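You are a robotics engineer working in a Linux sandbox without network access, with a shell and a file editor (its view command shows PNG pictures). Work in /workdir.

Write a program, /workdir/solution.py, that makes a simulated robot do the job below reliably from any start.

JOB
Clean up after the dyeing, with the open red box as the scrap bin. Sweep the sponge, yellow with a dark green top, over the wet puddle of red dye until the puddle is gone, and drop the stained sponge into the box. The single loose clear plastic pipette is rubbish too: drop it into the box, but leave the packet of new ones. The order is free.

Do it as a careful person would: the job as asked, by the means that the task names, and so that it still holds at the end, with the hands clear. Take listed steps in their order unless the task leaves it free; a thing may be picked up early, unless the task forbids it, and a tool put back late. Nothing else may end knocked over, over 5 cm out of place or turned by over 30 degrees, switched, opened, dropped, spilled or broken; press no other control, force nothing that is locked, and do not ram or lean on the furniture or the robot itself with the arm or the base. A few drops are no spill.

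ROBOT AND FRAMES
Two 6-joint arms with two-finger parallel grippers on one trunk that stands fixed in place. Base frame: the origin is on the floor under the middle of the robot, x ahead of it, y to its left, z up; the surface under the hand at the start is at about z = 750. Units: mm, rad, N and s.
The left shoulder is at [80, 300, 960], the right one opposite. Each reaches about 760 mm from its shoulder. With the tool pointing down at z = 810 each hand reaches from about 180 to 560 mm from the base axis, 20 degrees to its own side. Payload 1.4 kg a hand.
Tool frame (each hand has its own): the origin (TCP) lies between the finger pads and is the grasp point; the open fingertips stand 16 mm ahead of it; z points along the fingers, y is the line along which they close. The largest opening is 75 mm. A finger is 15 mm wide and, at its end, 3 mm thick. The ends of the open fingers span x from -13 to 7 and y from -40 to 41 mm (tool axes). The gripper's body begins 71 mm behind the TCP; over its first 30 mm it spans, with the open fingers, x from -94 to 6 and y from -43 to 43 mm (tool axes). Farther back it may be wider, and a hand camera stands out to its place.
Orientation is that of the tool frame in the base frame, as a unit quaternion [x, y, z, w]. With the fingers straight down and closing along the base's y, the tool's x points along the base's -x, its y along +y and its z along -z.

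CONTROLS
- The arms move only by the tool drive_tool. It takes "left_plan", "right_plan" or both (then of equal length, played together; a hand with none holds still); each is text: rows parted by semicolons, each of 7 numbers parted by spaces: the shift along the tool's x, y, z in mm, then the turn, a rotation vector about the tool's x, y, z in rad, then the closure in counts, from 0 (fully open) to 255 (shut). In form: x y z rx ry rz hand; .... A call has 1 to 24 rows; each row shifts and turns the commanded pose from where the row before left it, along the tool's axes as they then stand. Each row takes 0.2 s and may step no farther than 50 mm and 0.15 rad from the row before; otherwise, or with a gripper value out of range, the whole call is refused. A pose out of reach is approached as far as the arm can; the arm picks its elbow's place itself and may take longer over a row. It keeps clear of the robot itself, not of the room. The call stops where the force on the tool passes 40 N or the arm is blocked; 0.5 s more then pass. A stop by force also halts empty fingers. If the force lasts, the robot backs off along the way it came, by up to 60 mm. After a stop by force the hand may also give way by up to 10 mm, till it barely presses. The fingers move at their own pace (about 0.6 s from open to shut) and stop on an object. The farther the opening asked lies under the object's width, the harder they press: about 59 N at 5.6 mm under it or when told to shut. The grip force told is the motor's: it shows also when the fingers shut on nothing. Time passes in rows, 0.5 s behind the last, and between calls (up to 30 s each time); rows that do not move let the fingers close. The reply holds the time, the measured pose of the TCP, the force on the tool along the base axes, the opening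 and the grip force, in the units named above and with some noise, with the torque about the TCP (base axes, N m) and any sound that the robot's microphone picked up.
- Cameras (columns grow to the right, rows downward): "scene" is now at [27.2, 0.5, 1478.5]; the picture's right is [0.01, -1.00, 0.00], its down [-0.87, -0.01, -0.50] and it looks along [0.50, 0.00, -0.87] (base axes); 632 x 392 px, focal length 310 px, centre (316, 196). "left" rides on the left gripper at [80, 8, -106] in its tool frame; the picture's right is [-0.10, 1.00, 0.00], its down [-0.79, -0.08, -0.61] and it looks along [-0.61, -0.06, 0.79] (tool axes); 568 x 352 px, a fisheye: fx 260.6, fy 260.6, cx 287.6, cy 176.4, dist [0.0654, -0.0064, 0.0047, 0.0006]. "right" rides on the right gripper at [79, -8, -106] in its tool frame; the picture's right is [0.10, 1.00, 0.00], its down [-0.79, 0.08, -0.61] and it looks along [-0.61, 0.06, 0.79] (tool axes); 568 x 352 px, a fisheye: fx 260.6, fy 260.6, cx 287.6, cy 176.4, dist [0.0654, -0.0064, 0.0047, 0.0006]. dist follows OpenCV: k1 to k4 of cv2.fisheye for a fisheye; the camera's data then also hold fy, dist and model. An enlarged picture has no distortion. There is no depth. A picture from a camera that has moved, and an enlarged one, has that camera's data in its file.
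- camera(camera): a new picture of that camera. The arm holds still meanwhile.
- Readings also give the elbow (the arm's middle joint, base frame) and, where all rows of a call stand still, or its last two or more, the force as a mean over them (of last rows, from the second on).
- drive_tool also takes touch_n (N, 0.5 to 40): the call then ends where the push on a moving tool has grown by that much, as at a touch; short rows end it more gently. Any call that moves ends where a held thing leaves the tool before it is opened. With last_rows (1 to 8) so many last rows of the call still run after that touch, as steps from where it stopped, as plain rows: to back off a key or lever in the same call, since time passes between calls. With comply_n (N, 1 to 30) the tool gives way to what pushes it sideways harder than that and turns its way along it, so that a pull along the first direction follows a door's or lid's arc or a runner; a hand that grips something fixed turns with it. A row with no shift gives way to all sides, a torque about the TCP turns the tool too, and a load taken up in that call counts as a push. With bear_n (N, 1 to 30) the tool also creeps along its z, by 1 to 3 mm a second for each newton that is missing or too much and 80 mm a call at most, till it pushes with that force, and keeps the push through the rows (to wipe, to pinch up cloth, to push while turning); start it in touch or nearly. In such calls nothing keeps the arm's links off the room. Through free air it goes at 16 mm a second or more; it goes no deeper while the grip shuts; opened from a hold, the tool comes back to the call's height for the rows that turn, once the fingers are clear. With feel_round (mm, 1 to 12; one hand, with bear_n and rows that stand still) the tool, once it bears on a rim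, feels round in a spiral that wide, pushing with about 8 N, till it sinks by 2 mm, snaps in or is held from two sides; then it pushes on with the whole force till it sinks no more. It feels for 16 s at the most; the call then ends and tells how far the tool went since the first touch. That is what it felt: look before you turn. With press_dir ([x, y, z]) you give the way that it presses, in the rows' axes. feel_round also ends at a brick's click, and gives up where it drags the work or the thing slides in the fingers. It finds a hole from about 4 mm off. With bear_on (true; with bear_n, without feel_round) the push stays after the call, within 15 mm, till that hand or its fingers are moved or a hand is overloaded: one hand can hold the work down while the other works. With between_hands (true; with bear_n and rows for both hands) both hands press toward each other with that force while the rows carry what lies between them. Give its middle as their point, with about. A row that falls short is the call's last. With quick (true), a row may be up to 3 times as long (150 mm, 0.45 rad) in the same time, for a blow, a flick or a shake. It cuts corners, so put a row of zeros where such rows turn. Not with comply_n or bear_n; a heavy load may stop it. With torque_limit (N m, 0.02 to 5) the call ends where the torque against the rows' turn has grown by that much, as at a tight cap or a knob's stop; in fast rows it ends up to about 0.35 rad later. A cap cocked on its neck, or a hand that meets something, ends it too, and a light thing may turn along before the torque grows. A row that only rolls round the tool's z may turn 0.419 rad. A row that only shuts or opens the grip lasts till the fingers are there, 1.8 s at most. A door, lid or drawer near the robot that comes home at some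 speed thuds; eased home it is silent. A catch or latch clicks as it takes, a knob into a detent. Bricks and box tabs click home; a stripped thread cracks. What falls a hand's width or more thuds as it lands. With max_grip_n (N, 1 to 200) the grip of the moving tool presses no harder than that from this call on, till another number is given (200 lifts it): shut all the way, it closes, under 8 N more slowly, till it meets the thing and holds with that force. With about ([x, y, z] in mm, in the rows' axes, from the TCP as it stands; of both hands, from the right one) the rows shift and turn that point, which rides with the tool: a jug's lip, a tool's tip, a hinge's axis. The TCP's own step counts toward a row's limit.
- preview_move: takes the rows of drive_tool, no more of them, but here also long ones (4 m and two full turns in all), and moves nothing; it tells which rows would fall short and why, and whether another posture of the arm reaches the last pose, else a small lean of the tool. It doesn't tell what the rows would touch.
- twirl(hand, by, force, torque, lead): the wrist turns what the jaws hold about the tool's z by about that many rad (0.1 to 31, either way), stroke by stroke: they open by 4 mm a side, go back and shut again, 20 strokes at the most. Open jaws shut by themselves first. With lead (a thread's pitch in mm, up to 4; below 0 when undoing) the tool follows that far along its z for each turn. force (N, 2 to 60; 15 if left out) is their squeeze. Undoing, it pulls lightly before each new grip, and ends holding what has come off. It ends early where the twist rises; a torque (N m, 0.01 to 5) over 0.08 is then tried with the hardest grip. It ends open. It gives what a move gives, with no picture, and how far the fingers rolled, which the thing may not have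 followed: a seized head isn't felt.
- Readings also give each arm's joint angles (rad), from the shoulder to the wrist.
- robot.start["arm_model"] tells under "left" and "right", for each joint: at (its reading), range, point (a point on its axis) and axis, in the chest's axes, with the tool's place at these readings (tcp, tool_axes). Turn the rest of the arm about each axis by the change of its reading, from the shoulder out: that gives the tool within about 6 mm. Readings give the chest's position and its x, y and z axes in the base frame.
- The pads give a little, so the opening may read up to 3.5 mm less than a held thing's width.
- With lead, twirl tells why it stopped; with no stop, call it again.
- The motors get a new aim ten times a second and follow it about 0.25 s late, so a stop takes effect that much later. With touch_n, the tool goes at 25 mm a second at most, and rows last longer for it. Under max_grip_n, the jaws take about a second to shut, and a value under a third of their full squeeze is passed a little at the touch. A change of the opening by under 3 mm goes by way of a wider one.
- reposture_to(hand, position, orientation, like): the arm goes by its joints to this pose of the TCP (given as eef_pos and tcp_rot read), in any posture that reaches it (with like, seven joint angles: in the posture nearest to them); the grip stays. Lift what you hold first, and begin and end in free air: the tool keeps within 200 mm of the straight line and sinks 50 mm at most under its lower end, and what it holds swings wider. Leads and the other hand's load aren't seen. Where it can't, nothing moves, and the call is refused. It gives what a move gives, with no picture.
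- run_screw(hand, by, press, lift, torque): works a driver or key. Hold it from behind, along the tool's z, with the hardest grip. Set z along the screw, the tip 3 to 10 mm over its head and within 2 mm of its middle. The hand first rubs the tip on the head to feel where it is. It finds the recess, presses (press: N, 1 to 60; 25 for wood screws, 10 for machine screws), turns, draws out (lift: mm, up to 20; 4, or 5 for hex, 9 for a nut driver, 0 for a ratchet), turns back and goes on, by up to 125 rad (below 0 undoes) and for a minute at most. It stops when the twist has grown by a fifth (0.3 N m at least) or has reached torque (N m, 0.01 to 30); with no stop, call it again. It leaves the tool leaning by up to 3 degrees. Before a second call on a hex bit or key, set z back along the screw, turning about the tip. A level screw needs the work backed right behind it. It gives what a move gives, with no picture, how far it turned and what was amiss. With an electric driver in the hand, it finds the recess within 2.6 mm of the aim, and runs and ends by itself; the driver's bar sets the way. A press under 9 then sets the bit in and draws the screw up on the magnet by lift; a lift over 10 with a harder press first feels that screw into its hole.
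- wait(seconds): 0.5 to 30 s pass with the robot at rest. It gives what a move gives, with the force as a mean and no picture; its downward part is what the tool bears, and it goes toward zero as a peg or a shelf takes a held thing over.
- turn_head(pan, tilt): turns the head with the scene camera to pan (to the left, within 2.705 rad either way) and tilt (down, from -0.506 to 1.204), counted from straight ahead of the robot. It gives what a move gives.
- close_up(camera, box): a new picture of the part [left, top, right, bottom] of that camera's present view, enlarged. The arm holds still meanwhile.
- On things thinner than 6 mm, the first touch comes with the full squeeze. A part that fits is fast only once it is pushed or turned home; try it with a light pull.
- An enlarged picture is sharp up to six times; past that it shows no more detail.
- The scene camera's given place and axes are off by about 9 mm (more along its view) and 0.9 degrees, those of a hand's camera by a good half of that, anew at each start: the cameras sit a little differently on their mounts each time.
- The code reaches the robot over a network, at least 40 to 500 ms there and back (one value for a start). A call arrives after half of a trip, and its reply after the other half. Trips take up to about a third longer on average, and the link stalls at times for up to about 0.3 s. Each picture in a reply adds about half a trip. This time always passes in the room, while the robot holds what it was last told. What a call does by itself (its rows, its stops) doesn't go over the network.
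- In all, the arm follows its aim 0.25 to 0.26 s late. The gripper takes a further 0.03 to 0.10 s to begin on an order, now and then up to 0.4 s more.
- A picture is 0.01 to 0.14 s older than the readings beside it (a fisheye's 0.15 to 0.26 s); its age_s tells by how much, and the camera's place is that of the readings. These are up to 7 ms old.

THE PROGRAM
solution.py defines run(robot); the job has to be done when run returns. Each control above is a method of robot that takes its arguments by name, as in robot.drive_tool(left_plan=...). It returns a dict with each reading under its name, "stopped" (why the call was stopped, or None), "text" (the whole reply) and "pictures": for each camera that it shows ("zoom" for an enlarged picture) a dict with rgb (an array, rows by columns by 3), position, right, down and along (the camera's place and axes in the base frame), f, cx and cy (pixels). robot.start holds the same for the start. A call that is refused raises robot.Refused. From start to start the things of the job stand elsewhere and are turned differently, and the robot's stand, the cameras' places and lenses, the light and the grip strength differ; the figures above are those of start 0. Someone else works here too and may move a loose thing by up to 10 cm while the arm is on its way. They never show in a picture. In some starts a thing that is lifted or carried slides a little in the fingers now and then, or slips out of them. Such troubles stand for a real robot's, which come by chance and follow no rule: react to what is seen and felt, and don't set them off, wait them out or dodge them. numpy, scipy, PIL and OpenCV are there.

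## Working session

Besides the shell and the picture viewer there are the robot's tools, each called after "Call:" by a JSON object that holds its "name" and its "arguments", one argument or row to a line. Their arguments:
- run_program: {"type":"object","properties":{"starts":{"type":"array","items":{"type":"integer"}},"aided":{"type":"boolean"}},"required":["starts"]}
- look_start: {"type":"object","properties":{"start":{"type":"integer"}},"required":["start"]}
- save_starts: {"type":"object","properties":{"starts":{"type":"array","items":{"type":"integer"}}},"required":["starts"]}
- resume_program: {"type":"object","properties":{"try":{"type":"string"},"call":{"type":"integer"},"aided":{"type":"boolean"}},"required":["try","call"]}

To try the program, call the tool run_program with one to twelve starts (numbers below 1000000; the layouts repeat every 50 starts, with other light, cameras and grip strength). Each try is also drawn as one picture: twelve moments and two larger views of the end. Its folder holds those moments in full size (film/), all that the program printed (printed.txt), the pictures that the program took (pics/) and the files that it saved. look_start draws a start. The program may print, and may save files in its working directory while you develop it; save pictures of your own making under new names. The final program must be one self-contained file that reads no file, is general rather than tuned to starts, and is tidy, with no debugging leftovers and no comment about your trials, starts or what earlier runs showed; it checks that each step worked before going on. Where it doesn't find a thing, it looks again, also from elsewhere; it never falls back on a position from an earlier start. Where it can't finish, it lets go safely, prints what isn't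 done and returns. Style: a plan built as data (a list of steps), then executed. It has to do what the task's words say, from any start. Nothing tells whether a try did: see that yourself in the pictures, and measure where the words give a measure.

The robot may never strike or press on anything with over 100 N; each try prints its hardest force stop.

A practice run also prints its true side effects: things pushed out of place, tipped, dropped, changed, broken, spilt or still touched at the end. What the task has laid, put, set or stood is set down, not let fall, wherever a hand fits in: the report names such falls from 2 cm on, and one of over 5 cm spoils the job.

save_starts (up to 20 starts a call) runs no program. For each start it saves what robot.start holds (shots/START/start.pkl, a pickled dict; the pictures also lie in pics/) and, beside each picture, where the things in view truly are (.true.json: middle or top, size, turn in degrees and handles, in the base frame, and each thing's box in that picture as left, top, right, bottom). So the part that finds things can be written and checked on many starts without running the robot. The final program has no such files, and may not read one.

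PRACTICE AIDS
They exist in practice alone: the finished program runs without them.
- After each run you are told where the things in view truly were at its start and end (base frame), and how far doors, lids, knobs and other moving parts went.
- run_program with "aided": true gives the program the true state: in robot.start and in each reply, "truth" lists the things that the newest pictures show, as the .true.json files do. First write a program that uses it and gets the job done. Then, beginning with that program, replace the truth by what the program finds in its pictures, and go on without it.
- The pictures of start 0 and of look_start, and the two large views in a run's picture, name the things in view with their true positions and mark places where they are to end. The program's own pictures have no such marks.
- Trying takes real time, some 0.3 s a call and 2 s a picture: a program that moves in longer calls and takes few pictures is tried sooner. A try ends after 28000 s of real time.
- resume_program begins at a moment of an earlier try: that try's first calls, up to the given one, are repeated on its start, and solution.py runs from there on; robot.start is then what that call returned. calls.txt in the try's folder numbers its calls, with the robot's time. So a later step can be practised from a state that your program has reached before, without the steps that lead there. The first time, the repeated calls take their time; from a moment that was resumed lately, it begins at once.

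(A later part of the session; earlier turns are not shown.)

```bash
cd /workdir/dev; cat p1_geo.py p2_see.py
```

```text
"""Clean up after the dyeing: bin the loose pipette, wipe up the dye, bin the sponge.

The head camera finds things, the hand cameras guide each grasp, and every step is
checked by sight or by the fingers before the next one begins. Units: mm, rad, N.
"""
from collections import namedtuple

import cv2
import numpy as np
from scipy.spatial.transform import Rotation

TABLE = 750.0
UP = np.array([0.0, 0.0, 1.0])
BOX_HALF, BOX_HEIGHT = 65.5, 97.0
RIM = TABLE + BOX_HEIGHT
SPONGE_SIZE, SPONGE_GREEN = np.array([90.0, 60.0, 32.0]), 8.0
PIPETTE_HALF, PIPETTE_RADIUS = 79.0, 6.3
BULB = -58.0                                 # where the pipette is gripped, from its middle
WORK_AREA = (250.0, 900.0, -420.0, 470.0)    # x and y limits of what the hands can work on


class Trouble(Exception):
    """A step did not work out; it may be tried again."""


# ---------------------------------------------------------------- geometry

def heading(yaw):
    yaw = np.asarray(yaw, float)
    return np.stack([np.cos(yaw), np.sin(yaw), 0 * yaw], -1)


def wrapped(angle, period=2 * np.pi):
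    return (angle + period / 2) % period - period / 2


def turned(yaw):
    return Rotation.from_rotvec(np.multiply.outer(yaw, UP)).as_matrix()


def grid(*axes):
    """All combinations of the given values, one per row."""
    return np.stack(np.meshgrid(*axes, indexing='ij'), -1).reshape(-1, len(axes)).astype(float)


def span(half, step):
    count = int(round(half / step))
    return np.arange(-count, count + 1) * step


def project(picture, points):
    """Pixel places of base-frame points."""
    d = np.asarray(points, float) - picture['position']
    x, y, z = d @ picture['right'], d @ picture['down'], d @ picture['along']
    if picture.get('model') == 'fisheye':
        r = np.hypot(x, y) + 1e-9
        t = np.arctan2(r, z)
        scale = t * np.polyval(np.r_[picture['dist'][::-1], 1.0], t * t) / r
    else:
        scale = 1 / np.maximum(z, 1e-3)
    return np.stack([picture['cx'] + picture['f'] * x * scale, picture['cy'] + picture['f'] * y * scale], -1)


def rays(picture, pixels):
    """Base-frame directions in which these pixels look."""
    xy = (np.asarray(pixels, float) - [picture['cx'], picture['cy']]) / picture['f']
    if picture.get('model') == 'fisheye':
        r = np.linalg.norm(xy, axis=-1, keepdims=True) + 1e-9
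        t = r
        for _ in range(8):
            t = r / np.polyval(np.r_[picture['dist'][::-1], 1.0], t * t)
        xy = xy * np.tan(np.minimum(t, 1.5)) / r
    return xy[..., :1] * picture['right'] + xy[..., 1:] * picture['down'] + picture['along']


def on_level(picture, pixels, z):
    """Where these pixels meet the level plane at height z."""
    d = rays(picture, pixels)
    return picture['position'] + d * (z - picture['position'][2]) / np.minimum(d[..., 2:], -1e-3)


def sample(image, pixels, outside=0.0):
    """Bilinear values of an image at a 2-D array of pixel places."""
    return cv2.remap(image, (pixels - 0.5).astype(np.float32), None, cv2.INTER_LINEAR,
                     borderMode=cv2.BORDER_CONSTANT, borderValue=(outside,) * 3)


def top_view(picture, area, z, step):
    """The picture laid onto a level plane (rows along x, columns along y), and each cell's place."""
    xs, ys = np.arange(area[0], area[1], step), np.arange(area[2], area[3], step)
    places = grid(xs, ys, [z]).reshape(len(xs), len(ys), 3)
    return sample(picture['rgb'], project(picture, places)), places


def around(point, half):
    return point[0] - half, point[0] + half, point[1] - half, point[1] + half


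def within(point, area):
    return area[0] <= point[0] <= area[1] and area[2] <= point[1] <= area[3]


def ramp(value, low, high):
    return np.clip((value - low) / (high - low), 0, 1).astype(np.float32)


# ---------------------------------------------------------------- seeing

Thing = namedtuple('Thing', 'place yaw score size', defaults=(None,))
WOOD = np.array([1.0, 0.66, 0.44])           # the table's colour once a picture is balanced


def wood_gains(rgb):
    """Channel gains that take out a camera's colour cast, judged by the table's wood."""
    pixels = rgb.reshape(-1, 3).astype(np.float32) + 1
    r, g, b = pixels.T
    wood = pixels[(r > 130) & (r < 245) & (g > 0.54 * r) & (g < 0.82 * r) & (b > 0.55 * g) & (b < 0.78 * g)]
    return WOOD / np.median(wood / wood[:, :1], 0) if len(wood) > 500 else np.ones(3)


def colours(rgb):
    """How much each pixel looks like each of the colours that matter, from 0 to 1."""
    r, g, b = cv2.split(cv2.GaussianBlur(rgb, (0, 0), 0.7) + 1.0)
    tint, lit = b / g - g / r, ramp(r, 25, 40)
    return {
        'red': ramp(g / r, 0.24, 0.17) * lit,
        'lining': ramp(tint, 0.08, 0.15) * ramp(g / r, 0.28, 0.38),
        'green': ramp(g / r, 0.95, 1.15) * ramp(b / g, 0.85, 0.72) * ramp(g, 8, 14),
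        'yellow': ramp(g / r, 0.42, 0.50) * ramp(tint, -0.15, -0.24) * ramp(g / r, 1.15, 0.95) * lit,
        'wood': ramp(g / r, 0.44, 0.50) * ramp(abs(tint - 0.02), 0.15, 0.11) * ramp(r, 70, 90),
        'hand': ramp(r - b, 32, 22) * ramp(r, 105, 85) * ramp(g - b, 14, 9) * ramp(g / r, 0.35, 0.5),
    }


def blobs(mask, least):
    """The pixel places of each connected patch of a mask, the largest first."""
    _, labels, stats, _ = cv2.connectedComponentsWithStats(mask.astype(np.uint8))
    order = [i for i in np.argsort(-stats[:, 4]) if i and stats[i, 4] >= least]
    return [np.argwhere(labels == i)[:, ::-1] + 0.5 for i in order]


def softened(image, sigma=1.2):
    return cv2.GaussianBlur(image, (0, 0), sigma)


def cuboid_skin(size, step):
    """Points spread over the faces of an upright cuboid, with their outward normals."""
    ticks = [(np.arange(n) + 0.5) / n * s - s / 2 for s in size for n in [int(np.ceil(s / step))]]
    points, normals = [], []
    for axis, sign in grid([0, 1, 2], [-1, 1]).astype(int):
        face = grid(*[[sign * size[axis] / 2] if a == axis else ticks[a] for a in range(3)])
        points.append(face)
        normals.append(np.tile(np.eye(3)[axis] * sign, (len(face), 1)))
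    return np.vstack(points), np.vstack(normals)


def fit_cuboid(picture, skin, paints, guess, period, reach):
    """Place and yaw at which a painted cuboid matches the picture best.

    paints is a list of (which skin points, map of their colour).
    """
    points, normals = skin

    def scores(poses):
        turns = turned(poses[:, 2]).transpose(0, 2, 1)
        world = points @ turns + np.c_[poses[:, :2], np.full(len(poses), guess[2])][:, None]
        sight = picture['position'] - world
        weight = np.maximum(((normals @ turns) * sight).sum(-1), 0) / np.linalg.norm(sight, axis=-1) ** 3
        pixels = project(picture, world)
        match = sum((sample(paint, pixels[:, which], 0.5) * weight[:, which]).sum(1) for which, paint in paints)
        return match / weight.sum(1)

    shift, turn = reach / 3, np.pi / 12
    poses = np.r_[guess[:2], 0.0] + grid(span(reach, shift), span(reach, shift), np.arange(0, period, turn))
    for _ in range(6):
        score = scores(poses)
        best, shift, turn = poses[np.argmax(score)], shift / 2, turn / 2
        poses = best + grid(span(2 * shift, shift), span(2 * shift, shift), span(2 * turn, turn))
    return Thing(np.r_[best[:2], guess[2]], best[2], float(score.max()))


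def best_of(things, least):
    return max((thing for thing in things if thing.score > least), key=lambda thing: thing.score, default=None)


def find_box(picture):
    """The open box: red walls with a gold ribbon, under an opening that shows the pale lining."""
    paint = colours(picture['rgb'])
    hidden = 0.5 * paint['hand']
    inside = np.maximum.reduce([paint['lining'] * (1 - hidden), 0.7 * paint['green'], hidden])
    walls = np.maximum.reduce([paint['red'], 0.7 * paint['yellow'], hidden])
    skin = cuboid_skin([2 * BOX_HALF, 2 * BOX_HALF, BOX_HEIGHT], 10)
    opening = skin[1][:, 2] > 0
    paints = [(opening, softened(inside)), (~opening, softened(walls))]
    found = []
    for patch in blobs(cv2.dilate(paint['red'], np.ones((5, 5))) > 0.5, 300)[:6]:
        guess = on_level(picture, patch, TABLE + BOX_HEIGHT / 2).mean(0) + [45, 0, 0]
        if within(guess, (330, 930, -450, 200)):
            found.append(fit_cuboid(picture, skin, paints, guess, np.pi / 2, 75))
    return best_of(found, 0.6)


def box_corners(box, margin=0.0):
    half = BOX_HALF + margin
    return grid([-half, half], [-half, half], [-BOX_HEIGHT / 2, BOX_HEIGHT / 2]) @ turned(box.yaw).T + box.place


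def behind_box(picture, box, places):
    """Which of these places the picture shows within the outline of the box."""
    mask = np.zeros(picture['rgb'].shape[:2], np.float32)
    cv2.fillConvexPoly(mask, cv2.convexHull(project(picture, box_corners(box, 3)).astype(np.int32)), 1.0)
    return sample(mask, project(picture, places)) > 0.5


def find_sponge(picture, area):
    """The sponge on the table, however it lies. Its size is (along its yaw, across, upward)."""
    paint = colours(picture['rgb'])
    green, yellow = (softened(np.maximum(paint[name], 0.3 * paint['hand'])) for name in ('green', 'yellow'))
    lies = [((0, 1, 2), 2, 1), ((0, 1, 2), 2, -1), ((0, 2, 1), 1, 1), ((1, 2, 0), 1, 1)]
    found = []
    for patch in blobs(green + yellow > 0.7, 150)[:8]:
        places = on_level(picture, patch, TABLE + 20)
        middle = np.median(places, 0)
        if not within(middle, area) or np.ptp(places, axis=0).max() < 45:
            continue
        for order, axis, sign in lies:
            size = SPONGE_SIZE[list(order)]
            skin = cuboid_skin(size, 6)
            scourer = sign * skin[0][:, axis] > SPONGE_SIZE[2] / 2 - SPONGE_GREEN
            fit = fit_cuboid(picture, skin, [(scourer, green), (~scourer, yellow)],
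                             np.r_[middle[:2], TABLE + size[2] / 2], np.pi if axis == 2 else 2 * np.pi, 30)
            found.append(fit._replace(size=size))
            if fit.score > 0.78:
                return found[-1]
    return best_of(found, 0.58)


def find_puddle(picture, box):
    """The puddle: a round, deep red patch that lies flat on the wood. Its size is its radius."""
    step = 1.5
    view, places = top_view(picture, WORK_AREA, TABLE, step)
    paint = colours(view)
    found = []
    for patch in blobs((paint['red'] > 0.5) & ~behind_box(picture, box, places), 150):
        hull = cv2.convexHull(patch.astype(np.int32))
        centre, radius = cv2.minEnclosingCircle(hull)
        ring = np.array(centre) + (radius + 5) * heading(np.linspace(0, 2 * np.pi, 40))[None, :, :2]
        on_wood = sample(paint['wood'], ring).mean()
        if 14 < radius * step < 60 and on_wood > 0.55 and cv2.contourArea(hull) > 0.45 * np.pi * radius ** 2:
            found.append(Thing(places[int(centre[1]), int(centre[0])], 0.0, on_wood * len(patch), radius * step))
    return best_of(found, 0)


def find_stain(picture, puddle, box):
    """What is left of the puddle: its reddest spot, scored by how far it differs from clean wood."""
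    view, places = top_view(picture, around(puddle.place, puddle.size + 55), TABLE, 1.0)
    r, g, b = cv2.split(softened(view, 1.5) + 6.0)
    dye = np.where(g < 0.3 * r, 0.3, np.log(r * b / (g * g)))
    paint = colours(view)
    table = (paint['wood'] + ramp(g / r, 0.5, 0.44) * ramp(r, 40, 60) > 0.5) & ~behind_box(picture, box, places)
    table = cv2.erode(table.astype(np.uint8), np.ones((7, 7))) > 0
    distance = np.linalg.norm((places - puddle.place)[..., :2], axis=-1)
    spot, surround = table & (distance < puddle.size - 6), table & (distance > puddle.size + 15)
    if spot.sum() < 0.7 * (distance < puddle.size - 6).sum() or surround.sum() < 2000:
        return None
    dye = np.where(table, dye - np.median(dye[surround]), 0).astype(np.float32)
    patches = np.where(distance < puddle.size + 40, softened(dye, 4), 0)
    film, patch = dye[spot].mean(), patches.max() - 0.03
    if film >= patch:
        return puddle._replace(score=float(film))
    return puddle._replace(place=places[patches > 0.7 * patches.max()].mean(0), score=float(patch))


# Stretches of the pipette from its bulb on: middle, length, lanes inside it, lane beside it.
PIPETTE_PARTS = [(-67, 14, (-4, 0, 4), 9.5), (-51, 16, (-4, 0, 4), 9.5),
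                 (-22, 18, (-1.5, 1.5), 6.5), (-3, 18, (-1.5, 1.5), 6.5), (16, 18, (-1.5, 1.5), 6.5)]


def haze(rgb):
    """Blue in excess of what wood and bamboo have: clear plastic adds it to whatever lies under it."""
    r, g, b = cv2.split(rgb + 4.0)
    return b - g * g / r


def pipette_contrasts(picture, cloud, poses):
    """For poses (x, y, yaw), how much each part of a pipette there stands out from its sides."""
    along, across = heading(poses[:, 2]), heading(poses[:, 2] + np.pi / 2)
    middle = np.c_[poses[:, :2], np.full(len(poses), TABLE + PIPETTE_RADIUS)]

    def lane(start, length, side):
        ticks = start + np.linspace(-length / 2, length / 2, 8)
        points = (middle + side * across)[:, None] + ticks[:, None] * along[:, None]
        return sample(cloud, project(picture, points)).mean(1)

    parts = [np.min([lane(at, length, side) for side in inner], 0)
             - np.maximum(lane(at, length, beside), lane(at, length, -beside))
             for at, length, inner, beside in PIPETTE_PARTS]
    bulb_end = lane(-74, 5, 0) - lane(-84, 5, 0)
    shoulders = [lane(-45, 6, side) - lane(-31, 6, side) for side in (-5.2, 5.2)]
    return np.stack(parts + [bulb_end, np.mean(shoulders, 0)], 1)


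def pipette_candidates(cloud, count):
    """Poses (row, column, yaw) in a haze map of 1 mm cells at which a pipette's outline fits roughly."""
    size = int(np.hypot(*cloud.shape)) + 2
    found = []
    for yaw in np.radians(np.arange(0, 180, 4)):
        matrix = np.c_[heading([yaw, yaw + np.pi / 2])[:, 1::-1].T, [0, 0]]
        matrix[:, 2] = np.array(cloud.shape[::-1]) / 2 - matrix[:, :2] @ [size / 2, size / 2]
        lanes = cv2.blur(cv2.warpAffine(cloud, matrix, (size, size), flags=cv2.WARP_INVERSE_MAP | cv2.INTER_LINEAR), (17, 2))
        ridges = {}
        for _, _, inner, beside in PIPETTE_PARTS:
            if beside not in ridges:
                inside = np.minimum.reduce([np.roll(lanes, int(side), 0) for side in inner])
                ridges[beside] = inside - np.maximum(*(np.roll(lanes, side, 0) for side in (int(beside + 1), -int(beside + 1))))
        for sign in (1, -1):
            score = np.minimum.reduce([np.roll(ridges[beside], -sign * at, 1) for at, _, _, beside in PIPETTE_PARTS])
            _, peak, _, where = cv2.minMaxLoc(score)
            found.append((peak, *(matrix @ [*where, 1])[::-1], yaw + (sign < 0) * np.pi))
    return np.array(sorted(found, reverse=True)[:count])[:, 1:]


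def find_pipette(picture, area, box=None):
    """The loose pipette; its yaw points from the bulb to the tip."""
    cloud = softened(haze(picture['rgb']), 0.8)
    view, places = top_view(picture, area, TABLE + PIPETTE_RADIUS, 1.0)
    seen = view.max(-1) > 0
    if box:
        seen &= ~behind_box(picture, box, places)
    found = []
    for row, column, yaw in pipette_candidates(np.where(seen, softened(haze(view), 0.7), 0).astype(np.float32), 6):
        best = np.array([area[0] + row, area[2] + column, yaw])
        for reach, slide, shift, turn in ((48, 4, 1.2, 0.025), (4, 1, 0.4, 0.008)):
            steps = grid(span(reach, slide), span(2 * shift, shift), span(2 * turn, turn))
            steps[:, 1] += 30 * steps[:, 2]
            poses = best + steps @ turned(best[2]).T
            parts = pipette_contrasts(picture, cloud, poses)
            pick = np.argmax(parts.mean(1) + parts.min(1))
            best = poses[pick]
        found.append(Thing(np.r_[best[:2], TABLE + PIPETTE_RADIUS], best[2], float(parts[pick].min()), parts[pick]))
    return best_of(found, 1.0)


def camera_shift(pictures, position, rotation, gap):
    """How far a hand's camera sits from its stated place (tool axes), told by the open fingertips.

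    The pictures are from different poses, the last one from the pose given: only the
    fingers are dark in all of them. None if the fingertips are not made out.
    """
    picture = pictures[-1]
    dark = np.minimum.reduce([colours(each['rgb'])['hand'] for each in pictures]) > 0.5
    patches = blobs(cv2.morphologyEx(dark.astype(np.uint8), cv2.MORPH_OPEN, np.ones((2, 2))), 2000)
    if not patches:
        return None
    fingers = np.vstack(patches)
    lhs, rhs = [], []
    for side in (-1, 1):
        tip = position + rotation @ [4.0, side * (gap / 2 + 1.7), 16.0]
        near = fingers[(abs(fingers - project(picture, tip)) < 32).all(1)]
        if len(near) < 30:
            return None
        top = near[near[:, 1] < near[:, 1].min() + 2.5]
        ray = rays(picture, [top[:, 0].mean(), top[:, 1].min() - 1.5])
        across = np.eye(3) - np.outer(ray, ray) / (ray @ ray)
        lhs.append(across)
        rhs.append(across @ (tip - picture['position']))
    shift, misfit = np.linalg.lstsq(np.vstack(lhs), np.hstack(rhs), rcond=None)[:2]
    return shift @ rotation if np.linalg.norm(shift) < 18 and misfit[0] < 5 else None
```

```bash
cd /workdir/dev; cat p3_arm.py
```

```text
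# ---------------------------------------------------------------- the arms

FINGERS_DOWN = np.diag([-1.0, 1.0, -1.0])
TIP = np.array([-2.0, 0.0, 16.0])            # middle of the fingertips, in tool axes
WIDE_OPEN = 75.0
TRAVEL_FLOOR = RIM + 25                      # nothing on the hand goes lower than this on the way


def tool_rotation(yaw, pitch, roll=0.0):
    """Fingers down and facing along yaw, then leant forward by pitch and sideways by roll."""
    angles = np.stack(np.broadcast_arrays(yaw, roll, np.negative(pitch)), -1)
    return Rotation.from_euler('ZXY', angles).as_matrix() @ FINGERS_DOWN


def hand_shape(gap):
    """Points over the fingers, body and camera of a hand, in tool axes."""
    parts = []
    for t in np.linspace(0, 1, 9):
        xs = np.linspace(-10 - 84 * t, 6, 3 + int(7 * t))
        ys = gap / 2 + np.linspace(0, 3 + 36 * t, 2 + int(2 * t))
        parts.append(grid(xs, np.r_[-ys, ys], [16 - 84 * t]))
    parts.append(grid(np.linspace(-96, 8, 7), np.linspace(-48, 48, 7), [-72, -90, -108]))
    parts.append(grid([-80, -43, -6], [-36, 0, 36], [-130, -160, -190, -220]))
    parts.append(grid([62, 80, 98], [-25, -8, 8, 25], [-124, -106, -88]))
    parts.append(grid([15, 30, 45], [0], [-125]))
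    return np.vstack(parts)


def placed(points, position, rotation):
    """Tool-frame points in the base frame, for one pose or for many."""
    return points @ np.swapaxes(rotation, -1, -2) + np.asarray(position)[..., None, :]


def box_clearance(box, points):
    """The least distance of each set of points from the four walls of the box."""
    local = abs((points - box.place) @ turned(box.yaw))[..., :2] - BOX_HALF
    sideways = np.where(local.max(-1) < 0, -local.max(-1) - 2, np.linalg.norm(np.maximum(local, 0), axis=-1))
    return np.hypot(sideways, np.maximum(points[..., 2] - RIM, 0)).min(-1)


class Arm:
    """The reach of one arm. A posture is (swing, wrist radius, wrist height, lean, side lean, roll)."""

    FOREARM_BEND = 0.24

    def __init__(self, start, side):
        model = start['arm_model'][side]
        joints = np.array(model['point']) + start['chest position']
        tcp = np.array(model['tcp']) + start['chest position']
        wrist = np.r_[joints[6][:2], joints[5][2]]
        self.base = np.r_[joints[0][:2], 0.0]
        self.shoulder = np.array([np.linalg.norm((joints[1] - joints[0])[:2]), joints[1][2]])
        self.upper, self.fore = np.linalg.norm(joints[3] - joints[1]), np.linalg.norm(joints[4] - joints[3])
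        self.link = np.linalg.norm(wrist - joints[4])
        self.wrist = np.array(model['tool_axes']) @ (wrist - tcp)
        self.bend_limit, self.roll_limit = model['range'][4][1], model['range'][6][1]

    def bearing(self, place):
        return np.arctan2(*(place - self.base)[1::-1])

    def posture(self, position, rotation):
        wrist = position + rotation @ self.wrist - self.base
        swing = np.arctan2(wrist[..., 1], wrist[..., 0])
        local = turned(-swing) @ rotation @ FINGERS_DOWN
        lean = np.arctan2(-local[..., 0, 2], local[..., 2, 2])
        return np.stack([swing, np.hypot(wrist[..., 0], wrist[..., 1]) - self.link * np.sin(lean),
                         wrist[..., 2] + self.link * np.cos(lean), lean,
                         np.arcsin(np.clip(-local[..., 1, 2], -1, 1)),
                         np.arctan2(local[..., 1, 0], local[..., 1, 1])], -1)

    def pose(self, posture):
        swing, radius, height, lean, side, roll = posture
        rotation = turned(swing) @ Rotation.from_euler('YXZ', [-lean, side, roll]).as_matrix() @ FINGERS_DOWN
        wrist = self.base + heading(swing) * (radius + self.link * np.sin(lean)) + UP * (height - self.link * np.cos(lean))
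        return wrist - rotation @ self.wrist, rotation

    def slack(self, position, rotation):
        """How far these poses are inside the arm's reach and joint ranges, in mm or its like."""
        _, radius, height, lean, side, roll = np.moveaxis(self.posture(position, rotation), -1, 0)
        out, up = radius - self.shoulder[0], height - self.shoulder[1]
        stretch = np.hypot(out, up)
        cosine = (self.fore ** 2 + stretch ** 2 - self.upper ** 2) / (2 * self.fore * stretch)
        bend = np.pi - lean - np.arctan2(out, up) - np.arccos(np.clip(cosine, -1, 1)) - self.FOREARM_BEND
        return np.minimum.reduce([self.upper + self.fore - stretch, out - 120, 200 * (self.bend_limit - abs(bend)),
                                  200 * (1.2 - abs(side)), 200 * (self.roll_limit - abs(roll))])


class Hand:
    """One arm with its gripper and camera."""

    def __init__(self, robot, side):
        self.robot, self.side, self.arm = robot, side, Arm(robot.start, side)
        self.gains = wood_gains(robot.start['pictures'][side]['rgb'])
        self.camera_shift = None
        self.opening = WIDE_OPEN
        self.load = None
        outward = 1 if side == 'left' else -1
        self.rest = np.array([270.0, 450.0 * outward, 930.0]), tool_rotation(0.6 * outward, 0.0)
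        self.read(robot.start)

    def read(self, reply):
        self.position = np.array(reply[self.side + '_eef_pos'], float)
        self.rotation = Rotation.from_quat(reply[self.side + '_tcp_rot']).as_matrix()
        self.gap = reply[self.side + '_finger_gap']
        self.squeeze = reply[self.side + '_finger_force']

    def look(self, points=None):
        """A picture from the hand's camera, enlarged on the points if any are given."""
        self.frame = picture = take_picture(self.robot, self.side, self.gains)
        if points is not None:
            picture = take_close_up(self.robot, self.side, self.gains, self.frame, points)
        if self.camera_shift is not None:
            picture['position'] = picture['position'] + self.rotation @ self.camera_shift
        return picture

    def shape(self):
        points = hand_shape(max(self.gap, self.opening))
        return np.vstack([points, self.load.points]) if self.load else points

    def play(self, steps, **options):
        """Run rows of (shift, turn). Returns why the arm stopped early, if it did."""
        counts = round(255 * (1 - self.opening / WIDE_OPEN))
        for first in range(0, len(steps), 24):
            plan = '; '.join(' '.join('%.4f' % value for value in step) + ' %d' % counts
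                             for step in steps[first:first + 24])
            reply = self.robot.drive_tool(**{self.side + '_plan': plan}, **options)
            self.read(reply)
            if reply['stopped']:
                return reply['stopped']
        return None

    def steps(self, poses, stride):
        """Rows that lead from the measured pose through these poses."""
        position, rotation, steps = self.position, self.rotation, []
        for goal, facing in poses:
            turn = Rotation.from_matrix(rotation.T @ facing).as_rotvec()
            count = int(max(1, np.ceil(np.linalg.norm(goal - position) / stride), np.ceil(np.linalg.norm(turn) / 0.13)))
            for i in range(count):
                axes = rotation @ Rotation.from_rotvec(turn * i / count).as_matrix()
                steps.append(np.r_[(goal - position) @ axes, turn] / count)
            position, rotation = goal, facing
        return steps

    def follow(self, poses, stride=30.0, **options):
        stopped = self.play(self.steps(poses, stride), **options)
        if stopped:
            raise Trouble('the %s hand was stopped: %s' % (self.side, stopped))

    def move(self, position, rotation, tolerance=6.0, stride=20.0):
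        """Go straight there, then make up for what the soft joints fell short."""
        for _ in range(5):
            self.follow([(position, rotation)], stride)
            if np.linalg.norm(self.position - position) < tolerance:
                return
        if np.linalg.norm(self.position - position) > 15:
            raise Trouble('the %s hand does not get where it should' % self.side)

    def raised(self, position, rotation):
        """This pose lifted to the height of travel, and drawn in if it is then out of reach."""
        lowest = placed(self.shape(), position, rotation)[:, 2].min()
        position = position + UP * max(0.0, TRAVEL_FLOOR - lowest)
        for _ in range(20):
            if self.arm.slack(position, rotation) > 3:
                break
            position = position - 3 * heading(self.arm.bearing(position))
        return position, rotation

    def rise(self):
        position, rotation = self.raised(self.position, self.rotation)
        if position[2] > self.position[2] + 5:
            self.move(position, rotation, tolerance=12)

    def travel(self, position, rotation):
        """Rise, and go over everything on the table to above this pose."""
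        self.rise()
        goal = self.raised(position, rotation)
        start, end = self.arm.posture(self.position, self.rotation), self.arm.posture(*goal)
        count = int(np.ceil((abs(end - start) / [0.05, 25, 25, 0.07, 0.07, 0.11]).max()))
        path = [self.raised(*self.arm.pose(start + (end - start) * t)) for t in np.linspace(0, 1, count + 1)[1:-1]]
        self.follow(path + [goal], stride=45)

    def park(self):
        if np.linalg.norm(self.position - self.rest[0]) > 40:
            self.travel(*self.rest)

    def fingers(self, opening, **options):
        self.opening = opening
        self.play([np.zeros(6)], **options)

    def bearing_down(self, force):
        return {'bear_n': force, 'press_dir': (-UP @ self.rotation).tolist()}

    def touch_down(self, force):
        """Sink until the hand bears lightly on what is under it."""
        for _ in range(3):
            height = self.position[2]
            self.play([np.zeros(6)] * 7, **self.bearing_down(force))
            if height - self.position[2] < 8:
                return

    def holds(self):
        """Whether the fingers still feel the load; a lost one is forgotten."""
        if self.load and not (self.gap > self.load.least_gap and self.squeeze > 3):
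            self.load = None
        return self.load is not None


def balanced(picture, gains):
    return dict(picture, rgb=(picture['rgb'] * gains).astype(np.float32))


def take_picture(robot, camera, gains):
    return balanced(robot.camera(camera=camera)['pictures'][camera], gains)


def take_close_up(robot, camera, gains, frame, points):
    """An enlarged picture of these points; frame is a whole picture from the camera's present place."""
    size = np.array(frame['rgb'].shape[1::-1])
    pixels = project(frame, points)
    low = np.clip(pixels.min(0), 0, size - 40)
    high = np.clip(pixels.max(0), low + 40, size)
    reply = robot.close_up(camera=camera, box=[int(value) for value in (*low, *high)])
    return balanced(reply['pictures']['zoom'], gains)
```

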